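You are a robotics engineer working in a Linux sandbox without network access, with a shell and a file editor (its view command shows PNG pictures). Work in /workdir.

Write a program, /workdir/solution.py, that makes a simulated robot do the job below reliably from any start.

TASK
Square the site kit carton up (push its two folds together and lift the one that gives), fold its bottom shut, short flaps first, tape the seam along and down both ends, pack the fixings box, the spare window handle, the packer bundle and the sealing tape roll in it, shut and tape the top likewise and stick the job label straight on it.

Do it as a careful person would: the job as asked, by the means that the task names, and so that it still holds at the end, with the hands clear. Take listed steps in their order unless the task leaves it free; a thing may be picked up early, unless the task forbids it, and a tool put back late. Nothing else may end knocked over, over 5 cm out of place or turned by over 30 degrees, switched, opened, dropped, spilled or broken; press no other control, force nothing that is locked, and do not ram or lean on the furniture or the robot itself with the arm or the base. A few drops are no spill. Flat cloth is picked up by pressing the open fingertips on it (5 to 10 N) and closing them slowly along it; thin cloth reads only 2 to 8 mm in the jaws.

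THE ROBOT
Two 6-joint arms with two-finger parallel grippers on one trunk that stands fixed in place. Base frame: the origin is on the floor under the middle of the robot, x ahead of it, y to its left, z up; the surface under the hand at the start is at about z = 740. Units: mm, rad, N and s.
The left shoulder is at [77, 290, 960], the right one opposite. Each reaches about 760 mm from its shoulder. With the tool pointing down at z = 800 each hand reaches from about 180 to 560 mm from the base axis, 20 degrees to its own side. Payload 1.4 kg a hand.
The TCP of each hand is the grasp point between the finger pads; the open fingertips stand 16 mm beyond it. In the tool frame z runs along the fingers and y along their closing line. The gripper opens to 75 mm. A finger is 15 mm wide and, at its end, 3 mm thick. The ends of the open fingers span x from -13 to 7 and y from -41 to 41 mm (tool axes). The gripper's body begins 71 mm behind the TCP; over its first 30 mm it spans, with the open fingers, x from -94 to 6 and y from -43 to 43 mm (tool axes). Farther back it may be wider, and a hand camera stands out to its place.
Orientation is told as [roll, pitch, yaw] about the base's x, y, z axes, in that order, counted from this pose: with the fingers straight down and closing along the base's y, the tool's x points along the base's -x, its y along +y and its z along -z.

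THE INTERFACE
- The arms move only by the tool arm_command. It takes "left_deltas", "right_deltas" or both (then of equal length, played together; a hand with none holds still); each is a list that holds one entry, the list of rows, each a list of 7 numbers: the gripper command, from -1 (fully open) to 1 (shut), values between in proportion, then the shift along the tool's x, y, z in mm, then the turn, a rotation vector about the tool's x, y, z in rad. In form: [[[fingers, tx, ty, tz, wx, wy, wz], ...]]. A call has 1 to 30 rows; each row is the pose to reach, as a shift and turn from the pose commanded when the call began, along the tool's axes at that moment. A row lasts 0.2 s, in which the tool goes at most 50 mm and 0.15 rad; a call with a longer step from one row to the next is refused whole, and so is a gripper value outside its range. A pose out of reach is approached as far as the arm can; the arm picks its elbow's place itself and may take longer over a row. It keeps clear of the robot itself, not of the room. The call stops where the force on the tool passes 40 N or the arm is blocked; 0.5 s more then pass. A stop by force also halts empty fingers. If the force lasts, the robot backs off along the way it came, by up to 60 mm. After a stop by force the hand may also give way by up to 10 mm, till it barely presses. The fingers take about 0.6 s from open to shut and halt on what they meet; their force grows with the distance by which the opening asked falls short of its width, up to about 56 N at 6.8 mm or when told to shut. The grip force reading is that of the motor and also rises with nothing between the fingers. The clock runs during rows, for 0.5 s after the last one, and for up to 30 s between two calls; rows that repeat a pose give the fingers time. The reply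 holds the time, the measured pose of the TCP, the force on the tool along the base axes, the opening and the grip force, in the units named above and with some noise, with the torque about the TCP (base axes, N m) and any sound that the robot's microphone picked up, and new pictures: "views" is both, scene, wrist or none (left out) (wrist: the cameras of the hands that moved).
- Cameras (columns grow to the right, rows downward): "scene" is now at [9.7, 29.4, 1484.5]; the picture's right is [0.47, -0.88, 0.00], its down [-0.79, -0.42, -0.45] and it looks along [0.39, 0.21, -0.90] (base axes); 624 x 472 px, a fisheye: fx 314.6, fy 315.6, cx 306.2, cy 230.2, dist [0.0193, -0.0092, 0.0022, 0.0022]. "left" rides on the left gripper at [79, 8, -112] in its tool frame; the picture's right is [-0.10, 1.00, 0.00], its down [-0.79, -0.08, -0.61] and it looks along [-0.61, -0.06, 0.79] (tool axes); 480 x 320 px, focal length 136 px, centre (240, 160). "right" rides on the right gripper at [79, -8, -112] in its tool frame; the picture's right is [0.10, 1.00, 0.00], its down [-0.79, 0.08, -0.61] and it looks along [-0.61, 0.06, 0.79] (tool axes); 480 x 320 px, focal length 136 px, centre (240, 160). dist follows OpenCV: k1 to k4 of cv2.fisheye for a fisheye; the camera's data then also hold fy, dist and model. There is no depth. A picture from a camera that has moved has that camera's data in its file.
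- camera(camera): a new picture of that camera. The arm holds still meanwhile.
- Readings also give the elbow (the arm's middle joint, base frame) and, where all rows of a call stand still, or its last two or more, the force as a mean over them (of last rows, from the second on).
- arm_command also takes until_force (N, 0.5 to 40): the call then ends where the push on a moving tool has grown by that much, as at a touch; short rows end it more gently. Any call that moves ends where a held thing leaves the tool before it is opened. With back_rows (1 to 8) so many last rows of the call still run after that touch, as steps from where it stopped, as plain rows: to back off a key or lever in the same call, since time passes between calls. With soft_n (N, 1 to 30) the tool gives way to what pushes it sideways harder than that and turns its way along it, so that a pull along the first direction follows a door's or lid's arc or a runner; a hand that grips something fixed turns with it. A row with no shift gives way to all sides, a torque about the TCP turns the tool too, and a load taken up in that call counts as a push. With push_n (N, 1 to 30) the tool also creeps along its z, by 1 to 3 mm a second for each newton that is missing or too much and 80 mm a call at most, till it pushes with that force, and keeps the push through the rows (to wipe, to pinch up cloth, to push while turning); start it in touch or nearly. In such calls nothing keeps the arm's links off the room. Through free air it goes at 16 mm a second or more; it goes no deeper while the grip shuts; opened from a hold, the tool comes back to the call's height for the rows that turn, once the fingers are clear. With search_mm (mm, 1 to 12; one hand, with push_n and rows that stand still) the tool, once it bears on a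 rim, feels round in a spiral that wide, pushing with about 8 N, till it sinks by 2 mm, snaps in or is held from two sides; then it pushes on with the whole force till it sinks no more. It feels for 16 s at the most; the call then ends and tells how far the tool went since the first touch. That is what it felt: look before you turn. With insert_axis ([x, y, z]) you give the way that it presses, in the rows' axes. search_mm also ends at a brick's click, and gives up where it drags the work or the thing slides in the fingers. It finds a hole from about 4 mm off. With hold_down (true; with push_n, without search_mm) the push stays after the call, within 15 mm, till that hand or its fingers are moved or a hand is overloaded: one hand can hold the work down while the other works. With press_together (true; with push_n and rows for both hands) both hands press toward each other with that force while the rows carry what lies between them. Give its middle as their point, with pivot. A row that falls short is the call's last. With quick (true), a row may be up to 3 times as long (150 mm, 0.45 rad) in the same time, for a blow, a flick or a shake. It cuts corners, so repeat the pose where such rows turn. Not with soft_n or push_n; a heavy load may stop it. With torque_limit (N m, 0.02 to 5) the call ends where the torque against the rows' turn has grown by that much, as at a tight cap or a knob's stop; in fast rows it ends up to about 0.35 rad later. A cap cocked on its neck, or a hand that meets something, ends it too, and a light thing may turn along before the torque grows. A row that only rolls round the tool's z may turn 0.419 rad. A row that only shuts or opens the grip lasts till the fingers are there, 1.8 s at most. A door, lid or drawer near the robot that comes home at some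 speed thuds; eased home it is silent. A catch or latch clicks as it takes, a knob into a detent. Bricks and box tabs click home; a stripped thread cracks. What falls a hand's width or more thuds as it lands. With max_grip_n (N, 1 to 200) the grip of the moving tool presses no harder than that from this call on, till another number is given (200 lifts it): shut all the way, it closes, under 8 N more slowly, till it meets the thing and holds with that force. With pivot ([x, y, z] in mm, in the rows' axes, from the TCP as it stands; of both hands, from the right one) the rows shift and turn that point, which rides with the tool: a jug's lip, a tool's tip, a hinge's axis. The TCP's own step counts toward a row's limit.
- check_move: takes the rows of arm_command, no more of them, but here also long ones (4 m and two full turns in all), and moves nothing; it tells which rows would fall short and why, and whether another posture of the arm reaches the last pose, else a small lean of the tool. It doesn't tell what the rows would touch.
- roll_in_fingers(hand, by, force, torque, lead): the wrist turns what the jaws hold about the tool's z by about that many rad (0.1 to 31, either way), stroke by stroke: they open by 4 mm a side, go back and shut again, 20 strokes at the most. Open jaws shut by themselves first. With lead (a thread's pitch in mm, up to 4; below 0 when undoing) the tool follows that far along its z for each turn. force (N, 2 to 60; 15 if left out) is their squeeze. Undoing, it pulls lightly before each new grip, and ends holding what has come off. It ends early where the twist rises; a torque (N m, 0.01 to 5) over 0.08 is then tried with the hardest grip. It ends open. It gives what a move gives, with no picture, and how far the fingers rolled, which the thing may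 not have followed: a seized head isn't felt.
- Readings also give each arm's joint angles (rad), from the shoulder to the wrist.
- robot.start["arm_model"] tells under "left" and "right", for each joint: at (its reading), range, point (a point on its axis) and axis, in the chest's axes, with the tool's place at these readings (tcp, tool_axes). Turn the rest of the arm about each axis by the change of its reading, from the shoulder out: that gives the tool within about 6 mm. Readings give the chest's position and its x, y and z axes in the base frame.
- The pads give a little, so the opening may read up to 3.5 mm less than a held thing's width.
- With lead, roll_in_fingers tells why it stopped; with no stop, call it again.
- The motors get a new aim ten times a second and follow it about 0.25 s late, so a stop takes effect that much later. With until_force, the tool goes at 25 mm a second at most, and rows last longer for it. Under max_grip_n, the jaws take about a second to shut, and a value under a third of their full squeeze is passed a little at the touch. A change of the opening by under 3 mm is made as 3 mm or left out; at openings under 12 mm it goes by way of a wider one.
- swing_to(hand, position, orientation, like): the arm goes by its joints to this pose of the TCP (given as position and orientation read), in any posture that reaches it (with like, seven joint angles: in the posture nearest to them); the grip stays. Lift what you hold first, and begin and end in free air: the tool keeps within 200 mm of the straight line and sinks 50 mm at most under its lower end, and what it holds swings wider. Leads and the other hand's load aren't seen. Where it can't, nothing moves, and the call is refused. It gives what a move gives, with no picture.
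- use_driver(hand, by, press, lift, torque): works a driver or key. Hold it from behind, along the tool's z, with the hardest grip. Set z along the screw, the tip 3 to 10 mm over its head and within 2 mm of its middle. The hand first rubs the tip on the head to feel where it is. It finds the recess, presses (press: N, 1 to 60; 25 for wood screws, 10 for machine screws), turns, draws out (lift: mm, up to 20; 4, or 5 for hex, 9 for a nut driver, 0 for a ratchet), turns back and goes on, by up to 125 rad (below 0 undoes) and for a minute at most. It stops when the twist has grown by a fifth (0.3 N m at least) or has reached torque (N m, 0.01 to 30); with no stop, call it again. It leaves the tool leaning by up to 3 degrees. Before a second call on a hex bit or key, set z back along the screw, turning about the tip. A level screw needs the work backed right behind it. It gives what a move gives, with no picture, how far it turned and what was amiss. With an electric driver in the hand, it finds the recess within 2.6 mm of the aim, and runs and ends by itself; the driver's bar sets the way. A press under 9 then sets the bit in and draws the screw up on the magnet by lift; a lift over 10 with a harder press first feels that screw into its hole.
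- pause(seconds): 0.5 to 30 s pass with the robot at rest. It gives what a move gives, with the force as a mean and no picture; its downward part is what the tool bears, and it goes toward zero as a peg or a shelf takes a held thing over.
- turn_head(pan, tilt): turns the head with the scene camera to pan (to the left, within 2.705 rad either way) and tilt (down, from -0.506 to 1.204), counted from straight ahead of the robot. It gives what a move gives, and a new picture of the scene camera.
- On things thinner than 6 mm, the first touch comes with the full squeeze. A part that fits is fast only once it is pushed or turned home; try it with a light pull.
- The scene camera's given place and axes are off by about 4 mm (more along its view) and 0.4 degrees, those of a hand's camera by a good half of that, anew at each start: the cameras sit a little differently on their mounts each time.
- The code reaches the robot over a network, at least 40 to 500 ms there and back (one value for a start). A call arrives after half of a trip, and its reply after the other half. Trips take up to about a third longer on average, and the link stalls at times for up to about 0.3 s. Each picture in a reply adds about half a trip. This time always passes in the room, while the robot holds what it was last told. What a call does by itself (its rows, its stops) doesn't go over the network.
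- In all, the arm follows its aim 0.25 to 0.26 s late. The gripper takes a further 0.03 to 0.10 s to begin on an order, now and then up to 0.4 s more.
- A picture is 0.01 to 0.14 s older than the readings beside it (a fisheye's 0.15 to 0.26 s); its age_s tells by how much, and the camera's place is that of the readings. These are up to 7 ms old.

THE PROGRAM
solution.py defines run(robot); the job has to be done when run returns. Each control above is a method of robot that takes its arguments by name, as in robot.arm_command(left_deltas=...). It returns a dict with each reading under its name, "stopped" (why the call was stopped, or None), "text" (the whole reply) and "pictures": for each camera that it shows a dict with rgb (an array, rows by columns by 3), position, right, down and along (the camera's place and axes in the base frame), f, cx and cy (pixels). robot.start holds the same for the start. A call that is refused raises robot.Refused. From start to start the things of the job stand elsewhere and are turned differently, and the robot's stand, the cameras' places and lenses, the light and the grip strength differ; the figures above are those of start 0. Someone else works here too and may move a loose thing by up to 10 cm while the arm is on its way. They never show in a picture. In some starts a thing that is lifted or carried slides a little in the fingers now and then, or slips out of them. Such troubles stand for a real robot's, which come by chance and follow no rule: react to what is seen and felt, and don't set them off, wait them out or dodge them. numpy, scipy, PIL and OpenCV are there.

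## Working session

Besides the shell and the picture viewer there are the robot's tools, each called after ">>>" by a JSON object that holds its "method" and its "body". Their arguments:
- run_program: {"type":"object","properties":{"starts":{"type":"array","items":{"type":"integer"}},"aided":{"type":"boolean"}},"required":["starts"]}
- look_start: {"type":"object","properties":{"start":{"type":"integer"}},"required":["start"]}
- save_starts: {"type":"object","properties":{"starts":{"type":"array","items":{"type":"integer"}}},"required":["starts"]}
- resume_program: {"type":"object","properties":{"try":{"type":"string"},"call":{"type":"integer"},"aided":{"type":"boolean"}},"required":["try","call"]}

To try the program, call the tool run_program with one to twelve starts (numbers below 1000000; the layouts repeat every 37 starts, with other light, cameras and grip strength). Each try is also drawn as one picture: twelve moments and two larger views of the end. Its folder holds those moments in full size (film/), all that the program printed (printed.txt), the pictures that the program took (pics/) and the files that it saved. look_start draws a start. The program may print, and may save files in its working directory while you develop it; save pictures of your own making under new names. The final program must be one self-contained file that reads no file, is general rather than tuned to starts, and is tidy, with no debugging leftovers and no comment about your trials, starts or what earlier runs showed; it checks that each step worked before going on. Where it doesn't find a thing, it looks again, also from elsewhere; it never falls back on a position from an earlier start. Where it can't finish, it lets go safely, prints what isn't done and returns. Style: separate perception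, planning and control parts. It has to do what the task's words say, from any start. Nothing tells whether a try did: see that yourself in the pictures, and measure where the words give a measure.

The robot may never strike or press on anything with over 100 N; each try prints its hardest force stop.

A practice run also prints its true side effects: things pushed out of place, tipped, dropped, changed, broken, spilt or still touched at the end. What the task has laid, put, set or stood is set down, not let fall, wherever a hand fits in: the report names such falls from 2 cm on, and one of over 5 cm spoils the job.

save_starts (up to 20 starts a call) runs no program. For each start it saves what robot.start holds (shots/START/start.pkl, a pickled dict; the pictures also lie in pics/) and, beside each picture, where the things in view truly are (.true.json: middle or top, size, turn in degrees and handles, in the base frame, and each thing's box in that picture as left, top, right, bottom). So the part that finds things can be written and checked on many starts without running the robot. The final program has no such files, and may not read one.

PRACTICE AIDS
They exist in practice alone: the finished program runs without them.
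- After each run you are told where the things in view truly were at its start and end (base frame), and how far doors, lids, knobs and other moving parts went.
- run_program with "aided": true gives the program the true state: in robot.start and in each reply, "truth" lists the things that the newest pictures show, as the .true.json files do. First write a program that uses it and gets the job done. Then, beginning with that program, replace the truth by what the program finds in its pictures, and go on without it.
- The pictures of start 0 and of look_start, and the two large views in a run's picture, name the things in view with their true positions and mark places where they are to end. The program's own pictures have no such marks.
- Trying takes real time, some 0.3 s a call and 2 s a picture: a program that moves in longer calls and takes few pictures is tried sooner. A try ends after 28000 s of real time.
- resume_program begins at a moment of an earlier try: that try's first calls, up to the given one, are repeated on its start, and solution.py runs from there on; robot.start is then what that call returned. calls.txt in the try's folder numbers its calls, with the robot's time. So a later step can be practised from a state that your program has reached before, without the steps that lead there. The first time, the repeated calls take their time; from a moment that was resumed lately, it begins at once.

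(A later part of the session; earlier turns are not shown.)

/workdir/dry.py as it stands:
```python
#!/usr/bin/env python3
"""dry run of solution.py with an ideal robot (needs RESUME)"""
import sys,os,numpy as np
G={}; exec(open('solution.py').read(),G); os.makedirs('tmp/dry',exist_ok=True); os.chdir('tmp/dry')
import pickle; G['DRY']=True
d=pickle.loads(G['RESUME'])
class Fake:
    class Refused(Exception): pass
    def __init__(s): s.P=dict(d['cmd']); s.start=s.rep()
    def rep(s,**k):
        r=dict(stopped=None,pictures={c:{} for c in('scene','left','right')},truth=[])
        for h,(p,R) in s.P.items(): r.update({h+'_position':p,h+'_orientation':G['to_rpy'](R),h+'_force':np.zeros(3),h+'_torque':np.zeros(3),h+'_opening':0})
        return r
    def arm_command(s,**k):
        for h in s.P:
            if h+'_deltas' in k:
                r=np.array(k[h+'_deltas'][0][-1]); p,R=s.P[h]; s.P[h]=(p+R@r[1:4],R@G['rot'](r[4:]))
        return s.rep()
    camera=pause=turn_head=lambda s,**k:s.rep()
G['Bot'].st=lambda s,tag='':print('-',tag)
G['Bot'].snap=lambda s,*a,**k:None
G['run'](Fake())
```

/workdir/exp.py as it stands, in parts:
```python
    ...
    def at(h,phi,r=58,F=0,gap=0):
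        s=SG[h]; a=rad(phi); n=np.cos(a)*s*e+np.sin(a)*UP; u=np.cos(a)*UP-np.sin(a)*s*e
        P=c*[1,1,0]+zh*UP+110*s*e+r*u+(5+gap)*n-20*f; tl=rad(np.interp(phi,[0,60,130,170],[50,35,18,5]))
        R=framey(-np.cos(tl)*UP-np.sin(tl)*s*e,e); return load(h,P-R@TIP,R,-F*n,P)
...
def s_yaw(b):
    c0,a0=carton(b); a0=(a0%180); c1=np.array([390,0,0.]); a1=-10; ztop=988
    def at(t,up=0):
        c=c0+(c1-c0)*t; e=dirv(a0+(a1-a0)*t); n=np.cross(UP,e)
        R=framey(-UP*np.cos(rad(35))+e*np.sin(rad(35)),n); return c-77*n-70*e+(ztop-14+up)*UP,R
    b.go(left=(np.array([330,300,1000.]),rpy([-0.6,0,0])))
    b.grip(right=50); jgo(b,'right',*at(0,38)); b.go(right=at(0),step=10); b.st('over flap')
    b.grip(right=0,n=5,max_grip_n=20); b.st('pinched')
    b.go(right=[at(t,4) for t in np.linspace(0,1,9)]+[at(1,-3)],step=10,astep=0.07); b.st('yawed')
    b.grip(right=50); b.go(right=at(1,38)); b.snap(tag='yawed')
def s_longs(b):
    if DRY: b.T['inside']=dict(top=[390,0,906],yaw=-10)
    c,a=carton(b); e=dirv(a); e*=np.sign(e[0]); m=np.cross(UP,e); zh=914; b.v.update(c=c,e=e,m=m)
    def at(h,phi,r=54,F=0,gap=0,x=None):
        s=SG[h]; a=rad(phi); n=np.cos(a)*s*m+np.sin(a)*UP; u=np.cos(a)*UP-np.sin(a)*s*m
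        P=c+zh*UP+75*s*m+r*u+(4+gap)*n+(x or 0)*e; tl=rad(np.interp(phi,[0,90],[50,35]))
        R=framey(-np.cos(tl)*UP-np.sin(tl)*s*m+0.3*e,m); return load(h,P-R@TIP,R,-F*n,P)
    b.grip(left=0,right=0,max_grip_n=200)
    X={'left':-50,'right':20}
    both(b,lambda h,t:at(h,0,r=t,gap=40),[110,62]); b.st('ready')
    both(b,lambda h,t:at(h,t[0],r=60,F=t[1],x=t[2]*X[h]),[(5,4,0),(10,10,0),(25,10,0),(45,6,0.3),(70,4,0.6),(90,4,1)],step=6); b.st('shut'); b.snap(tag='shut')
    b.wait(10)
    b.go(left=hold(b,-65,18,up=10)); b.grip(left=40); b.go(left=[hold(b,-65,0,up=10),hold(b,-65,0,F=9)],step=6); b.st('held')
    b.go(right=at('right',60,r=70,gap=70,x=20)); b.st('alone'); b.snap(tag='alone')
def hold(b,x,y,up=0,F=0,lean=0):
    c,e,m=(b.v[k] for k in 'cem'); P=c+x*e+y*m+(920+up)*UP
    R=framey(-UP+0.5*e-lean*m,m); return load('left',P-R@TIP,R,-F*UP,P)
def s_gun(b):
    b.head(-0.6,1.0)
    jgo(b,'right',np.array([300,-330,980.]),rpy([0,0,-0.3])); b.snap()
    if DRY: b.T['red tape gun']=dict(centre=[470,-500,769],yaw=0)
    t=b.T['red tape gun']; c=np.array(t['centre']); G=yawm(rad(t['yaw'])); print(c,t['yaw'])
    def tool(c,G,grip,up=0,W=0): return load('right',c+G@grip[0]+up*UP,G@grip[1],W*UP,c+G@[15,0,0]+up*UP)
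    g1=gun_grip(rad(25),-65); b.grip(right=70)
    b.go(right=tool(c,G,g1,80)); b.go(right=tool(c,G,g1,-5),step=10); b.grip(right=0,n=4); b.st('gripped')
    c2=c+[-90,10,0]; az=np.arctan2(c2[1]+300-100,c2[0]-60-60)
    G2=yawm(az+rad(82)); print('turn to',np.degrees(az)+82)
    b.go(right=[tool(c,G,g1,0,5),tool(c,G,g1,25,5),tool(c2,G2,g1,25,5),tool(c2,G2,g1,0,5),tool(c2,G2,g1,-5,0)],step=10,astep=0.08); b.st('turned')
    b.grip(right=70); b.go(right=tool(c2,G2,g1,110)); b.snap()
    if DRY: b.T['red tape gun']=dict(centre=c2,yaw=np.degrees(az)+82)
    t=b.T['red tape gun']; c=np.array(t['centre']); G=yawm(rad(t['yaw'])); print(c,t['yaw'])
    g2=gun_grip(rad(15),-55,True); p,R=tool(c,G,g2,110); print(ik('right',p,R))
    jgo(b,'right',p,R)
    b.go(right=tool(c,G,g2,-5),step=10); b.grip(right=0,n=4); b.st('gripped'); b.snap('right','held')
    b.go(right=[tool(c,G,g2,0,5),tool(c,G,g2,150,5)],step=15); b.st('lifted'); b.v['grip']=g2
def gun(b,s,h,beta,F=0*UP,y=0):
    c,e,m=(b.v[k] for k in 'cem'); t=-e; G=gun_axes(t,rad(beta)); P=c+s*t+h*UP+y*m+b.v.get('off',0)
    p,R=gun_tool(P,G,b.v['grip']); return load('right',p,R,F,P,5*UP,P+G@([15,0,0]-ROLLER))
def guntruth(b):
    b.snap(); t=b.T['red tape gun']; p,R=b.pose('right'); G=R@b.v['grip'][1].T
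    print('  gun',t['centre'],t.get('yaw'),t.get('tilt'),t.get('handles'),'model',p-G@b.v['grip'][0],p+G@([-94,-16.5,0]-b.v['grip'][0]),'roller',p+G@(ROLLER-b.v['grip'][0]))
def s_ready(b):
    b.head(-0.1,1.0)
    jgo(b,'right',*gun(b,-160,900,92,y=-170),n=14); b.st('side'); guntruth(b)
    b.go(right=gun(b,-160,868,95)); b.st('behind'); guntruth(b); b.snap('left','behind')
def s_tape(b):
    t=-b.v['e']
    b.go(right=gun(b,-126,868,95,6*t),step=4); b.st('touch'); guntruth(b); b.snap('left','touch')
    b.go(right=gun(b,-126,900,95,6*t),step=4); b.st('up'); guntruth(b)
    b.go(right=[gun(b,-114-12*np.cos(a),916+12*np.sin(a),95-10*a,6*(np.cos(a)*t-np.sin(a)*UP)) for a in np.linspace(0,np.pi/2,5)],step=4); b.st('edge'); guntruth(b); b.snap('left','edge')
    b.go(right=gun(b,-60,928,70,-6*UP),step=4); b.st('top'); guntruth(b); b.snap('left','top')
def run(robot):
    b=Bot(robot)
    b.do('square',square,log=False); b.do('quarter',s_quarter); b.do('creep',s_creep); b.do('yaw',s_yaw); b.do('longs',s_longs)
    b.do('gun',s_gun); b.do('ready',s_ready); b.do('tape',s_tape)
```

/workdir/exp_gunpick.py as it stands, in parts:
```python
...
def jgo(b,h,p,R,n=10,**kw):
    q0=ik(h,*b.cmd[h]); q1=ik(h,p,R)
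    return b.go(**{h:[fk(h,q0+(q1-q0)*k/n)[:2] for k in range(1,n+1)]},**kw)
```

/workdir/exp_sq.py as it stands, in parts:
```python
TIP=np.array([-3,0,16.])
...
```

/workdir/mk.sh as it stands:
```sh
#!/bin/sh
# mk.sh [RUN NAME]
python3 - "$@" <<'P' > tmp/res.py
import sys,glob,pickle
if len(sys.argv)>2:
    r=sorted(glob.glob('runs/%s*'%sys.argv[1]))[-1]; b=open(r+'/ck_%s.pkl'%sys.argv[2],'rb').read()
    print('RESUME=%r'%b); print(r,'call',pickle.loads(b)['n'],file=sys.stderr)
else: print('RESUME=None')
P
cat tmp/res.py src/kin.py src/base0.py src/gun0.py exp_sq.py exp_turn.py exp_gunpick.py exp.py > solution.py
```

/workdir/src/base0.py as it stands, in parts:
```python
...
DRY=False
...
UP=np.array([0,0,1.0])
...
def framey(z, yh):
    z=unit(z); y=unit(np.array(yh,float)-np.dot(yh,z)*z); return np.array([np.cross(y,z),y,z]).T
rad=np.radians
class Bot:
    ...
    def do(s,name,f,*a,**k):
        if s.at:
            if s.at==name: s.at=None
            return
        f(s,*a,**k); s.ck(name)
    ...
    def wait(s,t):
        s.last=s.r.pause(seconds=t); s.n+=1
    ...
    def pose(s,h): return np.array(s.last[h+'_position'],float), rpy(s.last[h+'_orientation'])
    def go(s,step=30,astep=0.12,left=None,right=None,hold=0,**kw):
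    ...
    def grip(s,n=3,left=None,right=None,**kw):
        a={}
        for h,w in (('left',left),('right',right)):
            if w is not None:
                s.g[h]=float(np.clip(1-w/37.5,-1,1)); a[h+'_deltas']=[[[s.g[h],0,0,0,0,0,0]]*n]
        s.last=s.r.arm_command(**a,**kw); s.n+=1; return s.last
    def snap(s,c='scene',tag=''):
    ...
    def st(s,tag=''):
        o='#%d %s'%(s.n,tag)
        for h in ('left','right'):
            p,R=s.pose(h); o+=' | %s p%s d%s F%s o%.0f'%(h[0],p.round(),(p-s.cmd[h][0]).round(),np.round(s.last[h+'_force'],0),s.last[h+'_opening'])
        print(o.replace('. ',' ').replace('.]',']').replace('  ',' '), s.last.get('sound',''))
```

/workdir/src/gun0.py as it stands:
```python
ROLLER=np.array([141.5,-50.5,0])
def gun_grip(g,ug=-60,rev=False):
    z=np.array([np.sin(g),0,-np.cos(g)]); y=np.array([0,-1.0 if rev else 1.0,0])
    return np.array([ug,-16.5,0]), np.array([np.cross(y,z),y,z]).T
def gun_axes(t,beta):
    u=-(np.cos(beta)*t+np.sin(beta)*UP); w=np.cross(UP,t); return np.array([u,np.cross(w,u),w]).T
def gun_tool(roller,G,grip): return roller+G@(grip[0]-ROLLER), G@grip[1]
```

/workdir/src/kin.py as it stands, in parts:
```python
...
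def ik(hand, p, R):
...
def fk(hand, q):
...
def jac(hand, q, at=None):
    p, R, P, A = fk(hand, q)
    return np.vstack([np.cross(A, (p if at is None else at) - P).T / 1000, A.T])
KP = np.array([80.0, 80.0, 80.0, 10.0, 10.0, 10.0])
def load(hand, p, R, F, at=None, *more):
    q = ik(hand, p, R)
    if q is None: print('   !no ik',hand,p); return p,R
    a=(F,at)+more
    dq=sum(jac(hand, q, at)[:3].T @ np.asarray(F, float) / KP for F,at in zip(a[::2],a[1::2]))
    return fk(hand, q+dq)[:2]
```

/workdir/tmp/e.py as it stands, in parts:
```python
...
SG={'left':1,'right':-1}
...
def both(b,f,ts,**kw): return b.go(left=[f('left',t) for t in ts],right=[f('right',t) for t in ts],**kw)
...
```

```bash
cd /workdir; python3 - <<'E'
s=open('/workdir/exp.py').read()
s=s.replace("jgo(b,'right',*gun(b,-160,900,92,y=-170),n=14)","jgo(b,'right',*gun(b,-150,950,60,y=-90),n=14)")
s=s.replace("b.go(right=gun(b,-160,868,95))","b.go(right=[gun(b,-165,940,65,y=-40),gun(b,-160,868,88)])").replace(",95,6*t",",88,6*t").replace("95-10*a","88-8*a")
open('/workdir/exp.py','w').write(s)
E
./mk.sh 026 yaw; ./dry.py | cut -c1-150 | tail -22
```

```text
- gripped
turn to 33.87786953788429
- turned
[ 380 -490  769] 33.87786953788429
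[-0.93  0.39  1.83  0.9   1.31  1.63]
- gripped
- lifted
== ck gun 105
- side
  gun [ 380 -490  769] 33.87786953788429 None None model [ 505.96 -104.79 1147.97] [ 432.77  -97.82 1208.83] roller [ 559.66 -104.57 1007.66]
- behind
  gun [ 380 -490  769] 33.87786953788429 None None model [ 600.82  -28.91 1054.22] [ 569.14  -30.56 1144.23] roller [574.94 -15.42 906.84]
== ck ready 109
- touch
  gun [ 380 -490  769] 33.87786953788429 None None model [ 499.06   -8.2  1023.6 ] [ 500.13  -12.49 1118.94] roller [423.53   2.14 894.14]
- up
  gun [ 380 -490  769] 33.87786953788429 None None model [ 498.19   -8.47 1057.38] [ 498.88  -12.88 1152.71] roller [423.19   2.03 927.62]
- edge
  gun [ 380 -490  769] 33.87786953788429 None None model [ 515.18  -23.54 1071.15] [ 477.28  -15.56 1158.38] roller [500.24 -22.77 921.66]
- top
  gun [ 380 -490  769] 33.87786953788429 None None model [ 445.51  -12.1  1068.89] [ 401.06   -2.46 1152.79] roller [442.03 -14.4  918.7 ]
== ck tape 113runs/026_start3 call 83
```

>>> {"method": "resume_program", "body": {"try": "runs/026_start3", "call": 83, "aided": true}}

```text
start 3: the program crashed; ended at 301 s after 14 calls; force stops 0; side effects: site carton front bottom is still touched; picture: runs/029_start3/film.png
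truly, at the start (base frame, mm): fixings box middle [391.0, 160.0, 756.0], turned 27.0 degrees; site kit carton inside top [413.0, -34.0, 818.0], turned -91.0 degrees; spare window handle middle [500.0, 365.0, 749.0], turned 68.0 degrees; packer bundle middle [597.0, 163.0, 752.0], turned 154.0 degrees; sealing tape roll middle [398.0, 319.0, 750.0], turned -102.0 degrees; job label middle [707.0, 185.0, 815.0], turned -100.0 degrees; site kit carton front bottom flap middle [369.0, -33.0, 742.0], turned to 0.0 degrees (shut 90.0, open 0.0); site kit carton left bottom flap middle [373.0, 2.0, 748.0], turned to 0.0 degrees (shut 90.0, open 0.0); site kit carton back bottom flap middle [367.0, -183.0, 751.0], turned to 0.0 degrees (shut 90.0, open 0.0); site kit carton left wall middle [456.0, 1.0, 748.0], turned to 2.0 degrees (shut 90.0, open 0.0); site kit carton back wall middle [453.0, -184.0, 751.0], turned to 178.0 degrees (shut 90.0, open 0.0); site kit carton front top flap middle [541.0, -35.0, 742.0], turned to 0.0 degrees (shut 90.0, open 0.0); site kit carton left top flap middle [538.0, 0.0, 748.0], turned to 0.0 degrees (shut 90.0, open 0.0); site kit carton back top flap middle [540.0, -185.0, 751.0], turned to 0.0 degrees (shut 90.0, open 0.0)
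truly, at the end (base frame, mm): site kit carton middle [374.0, -18.0, 864.0], turned -164.0 degrees; fixings box middle [390.0, 162.0, 756.0], turned 24.0 degrees; site kit carton inside top [395.0, -92.0, 906.0], turned -164.0 degrees; spare window handle middle [500.0, 365.0, 749.0], turned 68.0 degrees; packer bundle middle [597.0, 163.0, 752.0], turned 154.0 degrees; sealing tape roll middle [398.0, 319.0, 750.0], turned -102.0 degrees; job label middle [707.0, 185.0, 815.0], turned -100.0 degrees; site kit carton front bottom flap middle [376.0, -27.0, 949.0], turned to 14.1 degrees (shut 90.0, open 0.0); site kit carton right bottom flap middle [321.0, -114.0, 909.0], turned to 88.8 degrees (shut 90.0, open 0.0); site kit carton front top flap middle [374.0, -17.0, 778.0], turned to -1.6 degrees (shut 90.0, open 0.0); site kit carton right wall middle [284.0, -123.0, 864.0], turned to 87.4 degrees (shut 90.0, open 0.0); site kit carton left bottom flap middle [462.0, -71.0, 910.0], turned to 87.8 degrees (shut 90.0, open 0.0); site kit carton back bottom flap middle [401.0, -138.0, 935.0], turned to 53.2 degrees (shut 90.0, open 0.0); site kit carton right top flap middle [284.0, -123.0, 782.0], turned to 0.0 degrees (shut 90.0, open 0.0); site kit carton back wall middle [409.0, -167.0, 864.0], turned to 92.6 degrees (shut 90.0, open 0.0); site kit carton left top flap middle [499.0, -63.0, 782.0], turned to 0.1 degrees (shut 90.0, open 0.0)
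truly, parts that move: site kit carton front bottom flap turns from 90 (shut) to 0 (open) degrees: 0 at the start, 0 to 28.7 on the way, 14.1 at the end; site kit carton left bottom flap turns from 90 (shut) to 0 (open) degrees: 0 at the start, 0 to 90 on the way, 87.8 at the end; site kit carton back bottom flap turns from 90 (shut) to 0 (open) degrees: 0 at the start, 0 to 90.3 on the way, 53.2 at the end; site kit carton left wall turns from 90 (shut) to 0 (open) degrees: 2 at the start, 2 to 90.5 on the way, 87.4 at the end; site kit carton back wall turns from 90 (shut) to 0 (open) degrees: 178 at the start, 89.5 to 178 on the way, 92.6 at the end; site kit carton front top flap turns from 90 (shut) to 0 (open) degrees: 0 at the start, -3.1 to 0.9 on the way, -1.6 at the end; site kit carton left top flap turns from 90 (shut) to 0 (open) degrees: 0 at the start, 0 to 0.1 on the way, 0.1 at the end; site kit carton back top flap turns from 90 (shut) to 0 (open) degrees: 0 at the start, 0 to 3.4 on the way, 1.8 at the end
#85 ready | l p[397 119 988] d[1 1 3] F[1 0 1] o0 | r p[ 364 -142 989] d[ 1 -0 4] F[ 2 -0 2] o0 
#87 shut | l p[350 37 931] d[25 8 19] F[ 3 7 10] o0 | r p[384 -52 935] d[-2 -3 25] F[-5 -7 10] o0 
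#88 shut [scene] in[386. -40. 906.]/-177 bbf=90 fbf=8 lbf=90 rbf=90 lw=89 btf=3
#92 held | l p[317 36 941] d[22 24 35] F[ 1 6 15] o39 | r p[384 -49 935] d[-1 -0 25] F[-5 -5 11] o0 
#93 alone | l p[302 16 917] d[ 7 4 12] F[0 2 3] o40 | r p[ 393 -74 1015] d[ 1 1 -9] F[-1 1 -3] o0 
#94 alone [scene] in[395. -92. 906.]/-164 fbf=13 bbf=53 lbf=87 rbf=88 lw=87
== ck longs 94
#97  [scene] in[395. -92. 906.]/-164 fbf=14 rbf=88 lbf=87 bbf=53 lw=87
Traceback (most recent call last):
  File "solution.py", line 356, in run
    b.do('gun',s_gun); b.do('ready',s_ready); b.do('tape',s_tape)
    ~~~~^^^^^^^^^^^^^
  File "solution.py", line 88, in do
    f(s,*a,**k); s.ck(name)
    ~^^^^^^^^^^
  File "solution.py", line 323, in s_gun
    t=b.T['red tape gun']; c=np.array(t['centre']); G=yawm(rad(t['yaw'])); print(c,t['yaw'])
      ~~~^^^^^^^^^^^^^^^^
KeyError: 'red tape gun'
```

```bash
cd /workdir; rm -f tmp/m.png; ./sheet.py 029 3 0.8 all 0,0,624,472; head -3 runs/020*/printed.txt; python3 - <<'E'
import pickle
L=pickle.load(open('/workdir/runs/029_start3/log.pkl','rb')); print([t['name'] for t in L[-1]['truth']])
E
```

```text
#2  [scene] in[413. -34. 818.]/-91 lw=2
[ 494. -465.  769.] 3.0
#5 gripped | l p[ 298 380 1000] d[-2 0 0] F[-2 -0 -0] o75 | r p[ 434 -488 770] d[ 4 -3 6] F[ 0 -0 2] o22 
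['site kit carton', 'fixings box', 'site kit carton inside', 'spare window handle', 'packer bundle', 'sealing tape roll', 'job label', 'site kit carton front bottom flap', 'site kit carton right bottom flap', 'site kit carton front top flap', 'site kit carton right wall', 'site kit carton left bottom flap', 'site kit carton back bottom flap', 'site kit carton right top flap', 'site kit carton left wall', 'site kit carton back wall']
```

View /workdir/tmp/m.png

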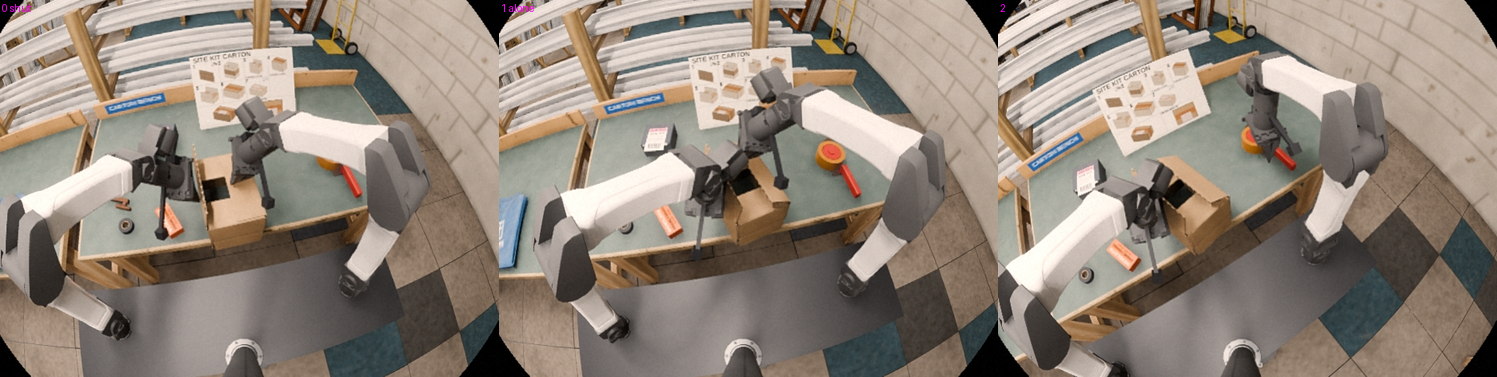

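```bash
cd /workdir; python3 - <<'E'
s=open('/workdir/exp.py').read()
a=s.index("    def at(h,phi,r=54"); z=s.index('def hold(')
s=s[:a]+'''    def at(h,y,z,tl,F=0*UP,x=0):
        s=SG[h]; P=c+(zh+z)*UP+y*s*m+x*e; tl=rad(tl)
        R=framey(-np.cos(tl)*UP-np.sin(tl)*s*m+0.5*e,m); return load(h,P-R@TIP,R,-F[0]*s*m-F[2]*UP,P)
    b.grip(left=0,right=0,max_grip_n=200)
    X={'left':-50,'right':10}; V=lambda a,c:np.array([a,0,c])
    both(b,lambda h,t:at(h,115,t,25,x=-20),[100,52]); b.st('ready')
    both(b,lambda h,t:at(h,t[0],52,t[1],V(t[2],0),-20),[(78,15,2),(65,15,6),(35,28,4)],step=5); b.st('broke'); b.snap(tag='broke')
    both(b,lambda h,t:at(h,t[0],t[1],35,V(t[2],4),-20+t[3]*(X[h]+20)),[(26,30,2,0.5),(22,6,0,1)],step=6); b.st('shut'); b.snap(tag='shut')
    b.wait(10)
    b.go(left=hold(b,-65,18,up=10)); b.grip(left=40); b.go(left=[hold(b,-65,0,up=10),hold(b,-65,0,F=9)],step=6); b.st('held')
    b.go(right=at('right',90,70,35,x=10)); b.st('alone'); b.snap(tag='alone')
'''+s[z:]
s=s.replace("if DRY: b.T['red tape gun']=dict(centre=[470,-500,769],yaw=0)","b.T['red tape gun']=dict(centre=[494,-465,769],yaw=3)")
s=s.replace("    if DRY: b.T['red tape gun']=dict(centre=c2","    if DRY or 1: b.T['red tape gun']=dict(centre=c2")
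open('/workdir/exp.py','w').write(s)
E
grep -B1 -A1 "turn to" runs/020*/printed.txt; grep -A4 "turn to" runs/020*/printed.txt | tail -2; ./mk.sh 026 yaw; ./dry.py | cut -c1-150 | grep '!'
```

```text
#5 gripped | l p[ 298 380 1000] d[-2 0 0] F[-2 -0 -0] o75 | r p[ 434 -488 770] d[ 4 -3 6] F[ 0 -0 2] o22 
turn to 40.079734830498644
#6 turned | l p[ 298 380 1000] d[-2 0 0] F[-0 -1 -1] o75 | r p[ 366 -512 769] d[ 1 -3 5] F[-0 -0 2] o22 
[ 403. -447.  769.] 42.0
[-0.67  0.4   1.75  0.99  1.57  1.74]runs/026_start3 call 83
```

>>> {"method": "resume_program", "body": {"try": "runs/026_start3", "call": 83, "aided": true}}

```text
start 3: the program ran to its end; ended at 364 s after 46 calls; force stops 0; side effects: site carton front bottom is still touched; site gun is still touched; picture: runs/030_start3/film.png
truly, at the start (base frame, mm): fixings box middle [391.0, 160.0, 756.0], turned 27.0 degrees; site kit carton inside top [413.0, -34.0, 818.0], turned -91.0 degrees; spare window handle middle [500.0, 365.0, 749.0], turned 68.0 degrees; packer bundle middle [597.0, 163.0, 752.0], turned 154.0 degrees; sealing tape roll middle [398.0, 319.0, 750.0], turned -102.0 degrees; job label middle [707.0, 185.0, 815.0], turned -100.0 degrees; site kit carton front bottom flap middle [369.0, -33.0, 742.0], turned to 0.0 degrees (shut 90.0, open 0.0); site kit carton left bottom flap middle [373.0, 2.0, 748.0], turned to 0.0 degrees (shut 90.0, open 0.0); site kit carton back bottom flap middle [367.0, -183.0, 751.0], turned to 0.0 degrees (shut 90.0, open 0.0); site kit carton left wall middle [456.0, 1.0, 748.0], turned to 2.0 degrees (shut 90.0, open 0.0); site kit carton back wall middle [453.0, -184.0, 751.0], turned to 178.0 degrees (shut 90.0, open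 0.0); site kit carton front top flap middle [541.0, -35.0, 742.0], turned to 0.0 degrees (shut 90.0, open 0.0); site kit carton left top flap middle [538.0, 0.0, 748.0], turned to 0.0 degrees (shut 90.0, open 0.0); site kit carton back top flap middle [540.0, -185.0, 751.0], turned to 0.0 degrees (shut 90.0, open 0.0)
truly, at the end (base frame, mm): site kit carton middle [382.0, 62.0, 876.0], turned 174.0 degrees; fixings box middle [390.0, 162.0, 756.0], turned 24.0 degrees; site kit carton inside top [369.0, -15.0, 917.0], turned 174.0 degrees; spare window handle middle [500.0, 365.0, 749.0], turned 68.0 degrees; packer bundle middle [597.0, 163.0, 752.0], turned 154.0 degrees; sealing tape roll middle [398.0, 319.0, 750.0], turned -102.0 degrees; job label middle [707.0, 185.0, 815.0], turned -100.0 degrees; site kit carton right bottom flap middle [299.0, -6.0, 910.0], turned to 90.0 degrees (shut 90.0, open 0.0); site kit carton front bottom flap middle [372.0, 24.0, 923.0], turned to 90.3 degrees (shut 90.0, open 0.0); red tape gun middle [484.0, -40.0, 1064.0], turned -18.0 degrees; site kit carton right wall middle [267.0, -4.0, 861.0], turned to 92.3 degrees (shut 90.0, open 0.0); site kit carton back bottom flap middle [366.0, -61.0, 946.0], turned to 53.2 degrees (shut 90.0, open 0.0); site kit carton back wall middle [373.0, -92.0, 875.0], turned to 87.7 degrees (shut 90.0, open 0.0); site kit carton left bottom flap middle [444.0, -24.0, 929.0], turned to 90.2 degrees (shut 90.0, open 0.0); site kit carton right top flap middle [278.0, -4.0, 779.0], turned to 0.0 degrees (shut 90.0, open 0.0); site kit carton front top flap middle [394.0, 62.0, 791.0], turned to -1.1 degrees (shut 90.0, open 0.0)
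truly, parts that move: site kit carton front bottom flap turns from 90 (shut) to 0 (open) degrees: 0 at the start, 0 to 90.3 on the way, 90.3 at the end; site kit carton left bottom flap turns from 90 (shut) to 0 (open) degrees: 0 at the start, 0 to 90.2 on the way, 90.2 at the end; site kit carton back bottom flap turns from 90 (shut) to 0 (open) degrees: 0 at the start, 0 to 90.3 on the way, 53.2 at the end; site kit carton left wall turns from 90 (shut) to 0 (open) degrees: 2 at the start, 2 to 92.4 on the way, 92.4 at the end; site kit carton back wall turns from 90 (shut) to 0 (open) degrees: 178 at the start, 87.6 to 178 on the way, 87.7 at the end; site kit carton front top flap turns from 90 (shut) to 0 (open) degrees: 0 at the start, -1.1 to 2.1 on the way, -1.1 at the end; site kit carton left top flap turns from 90 (shut) to 0 (open) degrees: 0 at the start, 0 to 0 on the way, 0 at the end; site kit carton back top flap turns from 90 (shut) to 0 (open) degrees: 0 at the start, -1.1 to 2 on the way, 2 at the end
  1.64]
#109 gripped | l p[317  3 934] d[22 -9 28] F[ 1 1 10] o40 | r p[ 376 -505 770] d[ 4 -2 6] F[-0 0 3] o22 
#110 held [right] rbf=90 fbf=90 bbf=70
#111 lifted | l p[317  3 934] d[22 -9 28] F[ 1 2 10] o40 | r p[ 377 -501 915] d[ -7 -3 -22] F[-1 -0 -8] o22 
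== ck gun 111
#114 side | l p[317  3 934] d[22 -9 28] F[ 2 2 11] o40 | r p[ 458 -113 1132] d[ -1 -4 -44] F[-0 0 -5] o22 
#115  [scene] rbf=90 fbf=90 bbf=69
  gun [502.0, -119.0, 1090.0] -7.0 89 [[442.0, -112.0, 1163.0]] model [ 499.39 -118.63 1092.14] [ 439.45 -110.8  1166.  ] roller [ 524.46 -122.15  944.05]
#116 behind | l p[317  3 934] d[22 -9 28] F[ 2 1 10] o40 | r p[ 571 -36 1075] d[ -2 -4 -29] F[-9 -0 -6] o22 
#117  [scene] rbf=90 fbf=90 bbf=69
  gun [597.0, -39.0, 1021.0] 1.0 90 [[574.0, -37.0, 1113.0]] model [ 590.75  -38.59 1021.4 ] [ 568.23  -36.49 1114.12] roller [550.07 -32.26 876.91]
#118 behind [left] in[392. -15. 906.]/174 rbf=90 fbf=90 bbf=69 lbf=90
== ck ready 118
#119 touch | l p[315  3 934] d[20 -9 28] F[-1 0 13] o40 | r p[ 536 -31 1065] d[ 45 -14 -16] F[10 -0 -2] o22 
#120  [scene] in[390. -15. 907.]/174 rbf=90 fbf=90 bbf=69 lbf=90
  gun [564.0, -36.0, 1009.0] 18.0 91 [[544.0, -36.0, 1102.0]] model [ 553.38  -32.09 1010.48] [ 535.31  -31.6  1104.19] roller [505.64 -25.1  868.2 ]
#121 touch [left] in[390. -15. 907.]/174 rbf=90 fbf=90 bbf=68 lbf=90
   NOTE heard rip
#122 up | l p[307  3 935] d[11 -9 29] F[-1 1 13] o40 | r p[ 530 -30 1101] d[ 40 -12 -14] F[ 1 -0 -5] o22 
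#123  [scene] in[380. -15. 912.]/174 rbf=90 fbf=90 bbf=53 lbf=90
  gun [557.0, -34.0, 1045.0] 31.0 91 [[537.0, -34.0, 1139.0]] model [ 546.04  -30.82 1045.72] [ 529.41  -30.26 1139.7 ] roller [496.11 -24.02 904.18]
   NOTE heard rip, rip
#124 edge | l p[304  4 935] d[ 8 -8 29] F[-0 2 12] o40 | r p[ 495 -31 1093] d[ 10 -6 -28] F[ 6 1 -2] o22 
#125  [scene] in[376. -15. 914.]/174 rbf=90 fbf=90 bbf=53 lbf=90
  gun [527.0, -41.0, 1040.0] -26.0 86 [[492.0, -30.0, 1127.0]] model [ 520.91  -38.66 1042.11] [ 487.28  -27.59 1130.74] roller [498.52 -44.46 893.66]
#126 edge [left] in[376. -15. 914.]/174 rbf=90 fbf=90 bbf=53 lbf=90
#127 top | l p[298  5 935] d[ 3 -8 29] F[-4 1 15] o40 | r p[ 442 -28 1110] d[ 31 -11 -6] F[ 8 -0 -2] o22 
#128  [scene] in[369. -15. 917.]/174 rbf=90 fbf=90 bbf=53 lbf=90
  gun [484.0, -40.0, 1064.0] -18.0 86 [[430.0, -25.0, 1140.0]] model [ 478.18  -37.7  1066.87] [ 425.96  -23.24 1145.44] roller [489.4  -46.96 917.34]
#129 top [left] in[369. -15. 917.]/174 rbf=90 fbf=90 bbf=53 lbf=90
== ck tape 129
```

```bash
cd /workdir; head -14 runs/030*/printed.txt | cut -c1-170; rm -f tmp/m.png; ./sheet.py 030 3 1.3 shut,alone,7-16 150,60,510,330
```

```text
#85 ready | l p[373 109 979] d[ 1 -1 2] F[ 1 -0 1] o0 | r p[ 343 -132 979] d[ 0 -2 2] F[1 1 2] o0 
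#86 broke | l p[364 44 979] d[ 5 30 -8] F[1 8 4] o0 | r p[352 -61 978] d[ -3 -30 -11] F[-1 -4 6] o0 
#87 broke [scene] in[392. -12. 906.]/174 bbf=28 fbf=25 rbf=87 lbf=87 lw=88
#88 shut | l p[357 25 948] d[ 38 -12 38] F[ 4 -0 8] o0 | r p[368 -43 937] d[-1 12 29] F[-6 -2 10] o0 
#89 shut [scene] in[392. -11. 906.]/174 bbf=90 fbf=80 rbf=90 lbf=90 lw=92 ftf=2
#93 held | l p[318  7 934] d[22 -5 29] F[ 2 1 10] o40 | r p[369 -42 937] d[-0 12 29] F[-5 -3 10] o0 
#94 alone | l p[317  3 934] d[22 -9 28] F[ 2 1 10] o40 | r p[ 377 -109 988] d[ 2 2 -7] F[ 0 1 -1] o0 
#95 alone [scene] in[392. -14. 906.]/174 rbf=90 fbf=90 bbf=70 lbf=90 lw=92
== ck longs 95
#98  [scene] in[392. -14. 906.]/174 rbf=90 fbf=90 bbf=70 lbf=90 btf=2
[ 494 -465  769] 3
#102 gripped | l p[317  3 934] d[22 -9 28] F[ 2 1 11] o40 | r p[ 432 -488 770] d[ 3 -3 6] F[ 2 -0 3] o22 
turn to 40.079734830498644
#103 turned | l p[317  3 934] d[22 -9 28] F[1 0 9] o40 | r p[ 366 -513 769] d[ 1 -3 5] F[-0 -0 2] o22 
```

View /workdir/tmp/m.png

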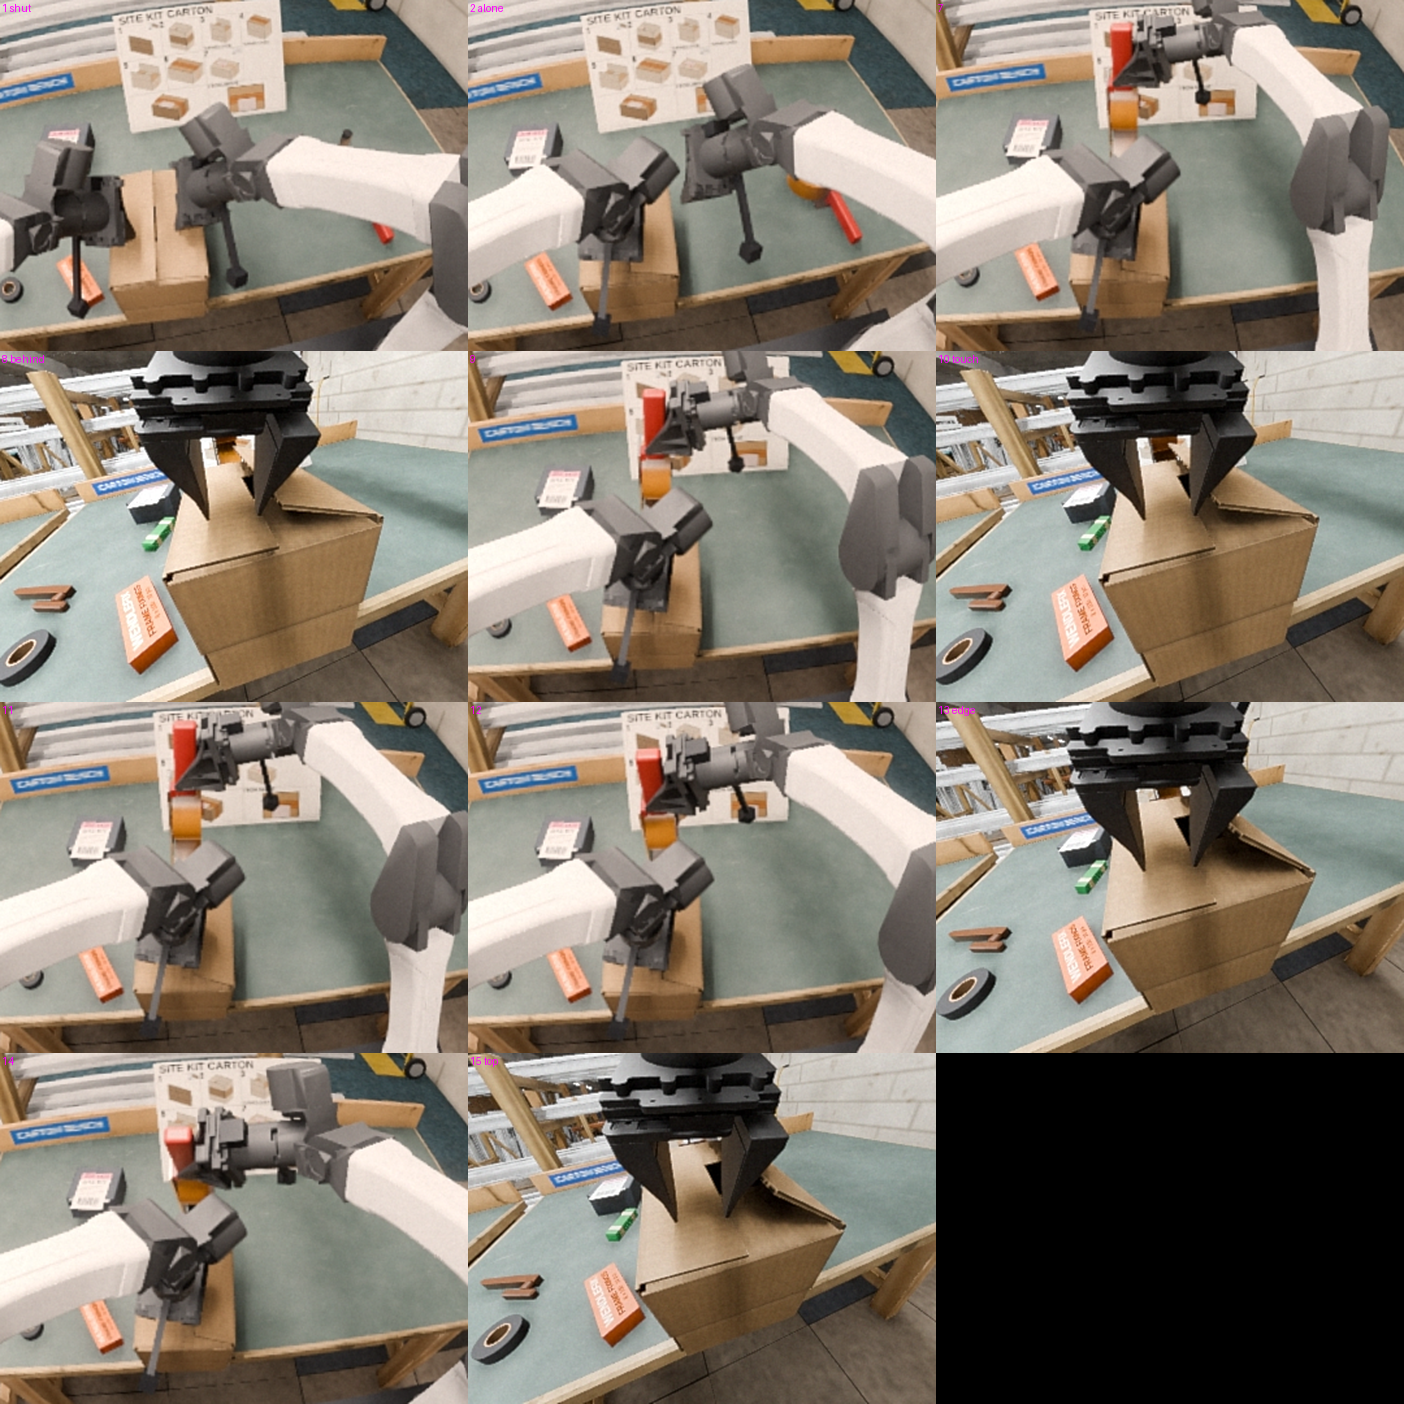

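```bash
cd /workdir
python3 - <<'E'
s=open('/workdir/exp.py').read()
s=s.replace("c1=np.array([390,0,0.]); a1=-10","c1=np.array([412,0,0.]); a1=-12")
s=s.replace("top=[390,0,906],yaw=-10","top=[410,-10,906],yaw=-10")
s=s.replace("X={'left':-50,'right':10}","X={'left':10,'right':-60}")
s=s.replace("(35,28,4)]","(25,28,4)]")
s=s.replace("b.go(left=hold(b,-65,18,up=10)); b.grip(left=40); b.go(left=[hold(b,-65,0,up=10),hold(b,-65,0,F=9)],step=6); b.st('held')","b.go(left=hold(b,30,18,up=10)); b.grip(left=56); b.go(left=[hold(b,30,-8,up=10),hold(b,30,-8,F=13)],step=6); b.st('held'); b.snap('left','held')")
s=s.replace("b.go(right=at('right',90,70,35,x=10))","b.go(right=at('right',90,70,35,x=-60))")
s=s.replace("R=framey(-UP+0.5*e-lean*m,m)","R=framey(-UP+0.75*e-lean*m,m)")
a=s.index("def s_tape(b)"); z=s.index('def run(')
s=s[:a]+'''def roller(b):
    p,R=b.pose('right'); G=R@b.v['grip'][1].T; c,e,m=(b.v[k] for k in 'cem'); P=p+G@(ROLLER-b.v['grip'][0]); t=-e
    return np.array([(P-c)@t,(P-c)@m,P[2]]),np.degrees(np.arctan2(-G[2,0],-G[:,0]@t)),np.degrees(np.arcsin(G[2,2])),np.degrees(np.arcsin(G[:,2]@t))
def push(b):
    F=-np.array(b.last['right_force'])-5*UP; c,e,m=(b.v[k] for k in 'cem'); return np.array([-F@e,F@m,F[2]])
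def servo(b,s,h,beta,n=None,N=0,tag='',gain=0.7):
    c,e,m=(b.v[k] for k in 'cem'); B=np.array([-e,m,UP]).T
    now=roller(b)[0]; aim=np.array([s,0,h]); dF=np.zeros(3)
    aim[1]=now[1]*(1-gain)
    if n is not None:
        n=np.array([n[0],0,n[1]]); aim+=n*(n@(now-aim)); dF=n*np.clip(gain*(N-push(b)@n),-2,2)
    P=c+B@aim; p,R=gun_tool(P,gun_axes(-e,rad(beta)),b.v['grip']); qd=ik('right',p,R)
    qm=ik('right',*b.pose('right')); qc=ik('right',*b.cmd['right'])
    q=qd+qc-qm+jac('right',qd,P)[:3].T@(B@dF)/KP
    b.go(right=fk('right',q)[:2],step=6,astep=0.04)
    r=roller(b); print('  #%d %s aim %.0f %.0f b%.0f | at'%(b.n,tag,s,h,beta),r[0].round(),'b%.0f roll%.0f yaw%.0f'%r[1:],'push',push(b).round(),'L',b.pose('left')[0].round())
    return r[0]
def s_first(b):
    r=roller(b)[0]
    for k in range(12):
        r=servo(b,r[0]+8,868,88,tag='seek')
        if push(b)[0]>2.5 and r[0]>-140 or DRY: break
    r=servo(b,r[0],868,88,(1,0),4,'press'); s0=r[0]; b.v['s0']=s0; guntruth(b)
    while r[2]<940 and r[0]<s0+12 and b.n<200 and not DRY:
        d=np.clip(r[0]-s0-2,0,12) if r[2]>900 else 0; a=np.arccos(1-d/12)
        r=servo(b,r[0]+6*np.sin(a),r[2]+6*np.cos(a),88,(np.cos(a),-np.sin(a)),3,'up')
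    guntruth(b)
    for k in range(3): r=servo(b,r[0]+5,r[2],85,(0,-1),6,'top')
    guntruth(b); b.snap('left','top')
def s_side(b):
    b.go(left=hold(b,30,-8,up=25),step=10); b.snap(tag='released'); b.grip(left=0)
    b.go(left=[hold(b,0,50,up=25,lean=0.6),hold(b,0,50,F=15,lean=0.6)],step=8); b.st('side'); b.snap(tag='side'); b.snap('left','side')
def s_along(b):
    r=roller(b)[0]; s1=b.v['s0']+227+12
    while r[0]<s1-20 and b.n<300 and not DRY:
        r=servo(b,r[0]+15,r[2],np.interp(r[0],[-90,-40,60],[85,75,50]),(0,-1),6,'along')
    guntruth(b); b.snap('left','along')
'''+s[z:]
s=s.replace("b.do('tape',s_tape)","b.do('first',s_first); b.do('side',s_side); b.do('along',s_along)")
open('/workdir/exp.py','w').write(s)
E
./mk.sh 025 creep; ./dry.py | cut -c1-150 | grep '!'
```

```text
runs/025_start3 call 73
```

>>> {"method": "resume_program", "body": {"try": "runs/025_start3", "call": 73, "aided": true}}

```text
start 3: the program ran to its end; ended at 651 s after 229 calls; force stops 0; side effects: site carton right is still touched; site carton right top is still touched; site carton front bottom is still touched; site gun is still touched; picture: runs/031_start3/film.png
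truly, at the start (base frame, mm): fixings box middle [391.0, 160.0, 756.0], turned 27.0 degrees; site kit carton inside top [413.0, -34.0, 818.0], turned -91.0 degrees; spare window handle middle [500.0, 365.0, 749.0], turned 68.0 degrees; packer bundle middle [597.0, 163.0, 752.0], turned 154.0 degrees; sealing tape roll middle [398.0, 319.0, 750.0], turned -102.0 degrees; job label middle [707.0, 185.0, 815.0], turned -100.0 degrees; site kit carton front bottom flap middle [369.0, -33.0, 742.0], turned to 0.0 degrees (shut 90.0, open 0.0); site kit carton left bottom flap middle [373.0, 2.0, 748.0], turned to 0.0 degrees (shut 90.0, open 0.0); site kit carton back bottom flap middle [367.0, -183.0, 751.0], turned to 0.0 degrees (shut 90.0, open 0.0); site kit carton left wall middle [456.0, 1.0, 748.0], turned to 2.0 degrees (shut 90.0, open 0.0); site kit carton back wall middle [453.0, -184.0, 751.0], turned to 178.0 degrees (shut 90.0, open 0.0); site kit carton front top flap middle [541.0, -35.0, 742.0], turned to 0.0 degrees (shut 90.0, open 0.0); site kit carton left top flap middle [538.0, 0.0, 748.0], turned to 0.0 degrees (shut 90.0, open 0.0); site kit carton back top flap middle [540.0, -185.0, 751.0], turned to 0.0 degrees (shut 90.0, open 0.0)
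truly, at the end (base frame, mm): site kit carton middle [289.0, 58.0, 877.0], turned 152.0 degrees; fixings box middle [390.0, 162.0, 756.0], turned 24.0 degrees; spare window handle middle [500.0, 365.0, 749.0], turned 68.0 degrees; packer bundle middle [597.0, 163.0, 752.0], turned 154.0 degrees; sealing tape roll middle [398.0, 319.0, 750.0], turned -102.0 degrees; job label middle [707.0, 185.0, 815.0], turned -100.0 degrees; site kit carton front bottom flap middle [296.0, 123.0, 921.0], turned to 48.4 degrees (shut 90.0, open 0.0); site kit carton left bottom flap middle [318.0, 63.0, 992.0], turned to 88.7 degrees (shut 90.0, open 0.0); site kit carton left wall middle [334.0, 6.0, 997.0], turned to 92.4 degrees (shut 90.0, open 0.0); red tape gun middle [412.0, -30.0, 919.0], turned -18.0 degrees; site kit carton left top flap middle [308.0, -68.0, 974.0], turned to 1.5 degrees (shut 90.0, open 0.0); site kit carton back bottom flap middle [247.0, 114.0, 1002.0], turned to 50.2 degrees (shut 90.0, open 0.0); site kit carton right bottom flap middle [207.0, 124.0, 916.0], turned to 88.7 degrees (shut 90.0, open 0.0); site kit carton back wall middle [208.0, 46.0, 1007.0], turned to 87.6 degrees (shut 90.0, open 0.0); site kit carton front top flap middle [262.0, -21.0, 854.0], turned to 1.2 degrees (shut 90.0, open 0.0); site kit carton right wall middle [163.0, 98.0, 887.0], turned to 92.4 degrees (shut 90.0, open 0.0)
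truly, parts that move: site kit carton front bottom flap turns from 90 (shut) to 0 (open) degrees: 0 at the start, 0 to 90.3 on the way, 48.4 at the end; site kit carton left bottom flap turns from 90 (shut) to 0 (open) degrees: 0 at the start, 0 to 97 on the way, 88.7 at the end; site kit carton back bottom flap turns from 90 (shut) to 0 (open) degrees: 0 at the start, -1.3 to 88.6 on the way, 50.2 at the end; site kit carton left wall turns from 90 (shut) to 0 (open) degrees: 2 at the start, 2 to 92.4 on the way, 92.4 at the end; site kit carton back wall turns from 90 (shut) to 0 (open) degrees: 178 at the start, 87.6 to 178 on the way, 87.6 at the end; site kit carton front top flap turns from 90 (shut) to 0 (open) degrees: 0 at the start, -1 to 1.2 on the way, 1.2 at the end; site kit carton left top flap turns from 90 (shut) to 0 (open) degrees: 0 at the start, 0 to 5.1 on the way, 1.5 at the end; site kit carton back top flap turns from 90 (shut) to 0 (open) degrees: 0 at the start, -0.6 to 2.7 on the way, 1.2 at the end
ll-2 yaw5 push [ 28.   8. -10.] L [329.  97. 961.]
  #282 along aim 10 793 b66 | at [-13. -11. 798.] b61 roll0 yaw2 push [22.  9. -7.] L [329.  97. 961.]
  #283 along aim 2 798 b68 | at [ -5.  -3. 793.] b65 roll1 yaw-1 push [17.  8. -1.] L [326. 102. 958.]
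  #284 along aim 10 793 b66 | at [  2.  -3. 792.] b66 roll1 yaw0 push [22.  5. -4.] L [325. 102. 957.]
  #285 along aim 17 792 b64 | at [  5.  -8. 798.] b65 roll-1 yaw4 push [29.  6. -8.] L [325. 100. 960.]
  #286 along aim 20 798 b64 | at [ -2.  -6. 810.] b62 roll-1 yaw3 push [31.  6. -9.] L [325.  98. 964.]
STOP stopped in row 5 (right hand): the arm was blocked; the commanded pose is now the measured one
  #287 along aim 13 810 b66 | at [-16. -38. 798.] b63 roll3 yaw9 push [ 4. -1. -4.] L [326.  99. 966.]
  #288 along aim -1 798 b69 | at [  5. -21. 783.] b71 roll1 yaw1 push [ 1.  5. -1.] L [326. 101. 965.]
  #289 along aim 20 783 b64 | at [ -6. -20. 788.] b65 roll-0 yaw6 push [14.  3. -7.] L [325. 102. 964.]
  #290 along aim 9 788 b66 | at [ -9. -19. 790.] b64 roll0 yaw4 push [11.  5. -4.] L [325. 102. 964.]
  #291 along aim 6 790 b67 | at [ -5. -15. 786.] b65 roll2 yaw0 push [ 9.  5. -2.] L [324. 104. 963.]
  #292 along aim 10 786 b66 | at [ -0. -13. 784.] b66 roll1 yaw1 push [15.  7. -6.] L [323. 104. 963.]
  #293 along aim 15 784 b65 | at [  2. -11. 786.] b66 roll-0 yaw4 push [19.  5. -7.] L [324. 104. 963.]
  #294 along aim 17 786 b65 | at [ -4. -11. 795.] b63 roll-1 yaw4 push [24. 10. -7.] L [324. 103. 967.]
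  #295 along aim 11 795 b66 | at [ -7. -12. 797.] b63 roll0 yaw3 push [19. 10. -4.] L [323. 103. 967.]
STOP stopped in row 4 (right hand): the arm was blocked; the commanded pose is now the measured one
  #296 along aim 8 797 b67 | at [-12. -35. 782.] b65 roll5 yaw5 push [ 3. -1. -2.] L [323. 107. 966.]
  #297 along aim 3 782 b68 | at [  3. -23. 773.] b69 roll1 yaw2 push [ 3.  0. -3.] L [322. 107. 966.]
  #298 along aim 18 773 b64 | at [ -6. -18. 779.] b65 roll-1 yaw6 push [16.  1. -8.] L [322. 106. 967.]
  #299 along aim 9 779 b66 | at [-12. -20. 782.] b63 roll0 yaw4 push [11.  6. -4.] L [323. 107. 967.]
  #300 along aim 3 782 b68 | at [ -3. -15. 774.] b66 roll2 yaw1 push [ 9.  7. -4.] L [321. 110. 965.]
#301  [scene] fbf=48 lbf=88 lw=92 ltf=1 bbf=50 rbf=88 btf=1
  gun [412.0, -30.0, 919.0] -18.0 86 [[358.0, -15.0, 996.0]] model [401.53 -20.68 924.28] [ 350.04   -9.39 1003.84] roller [410.78 -26.97 774.46]
#302 along [left] fbf=48 lbf=88 lw=92 ltf=1 bbf=50 rbf=88 ftf=1 btf=1
== ck along 302
```

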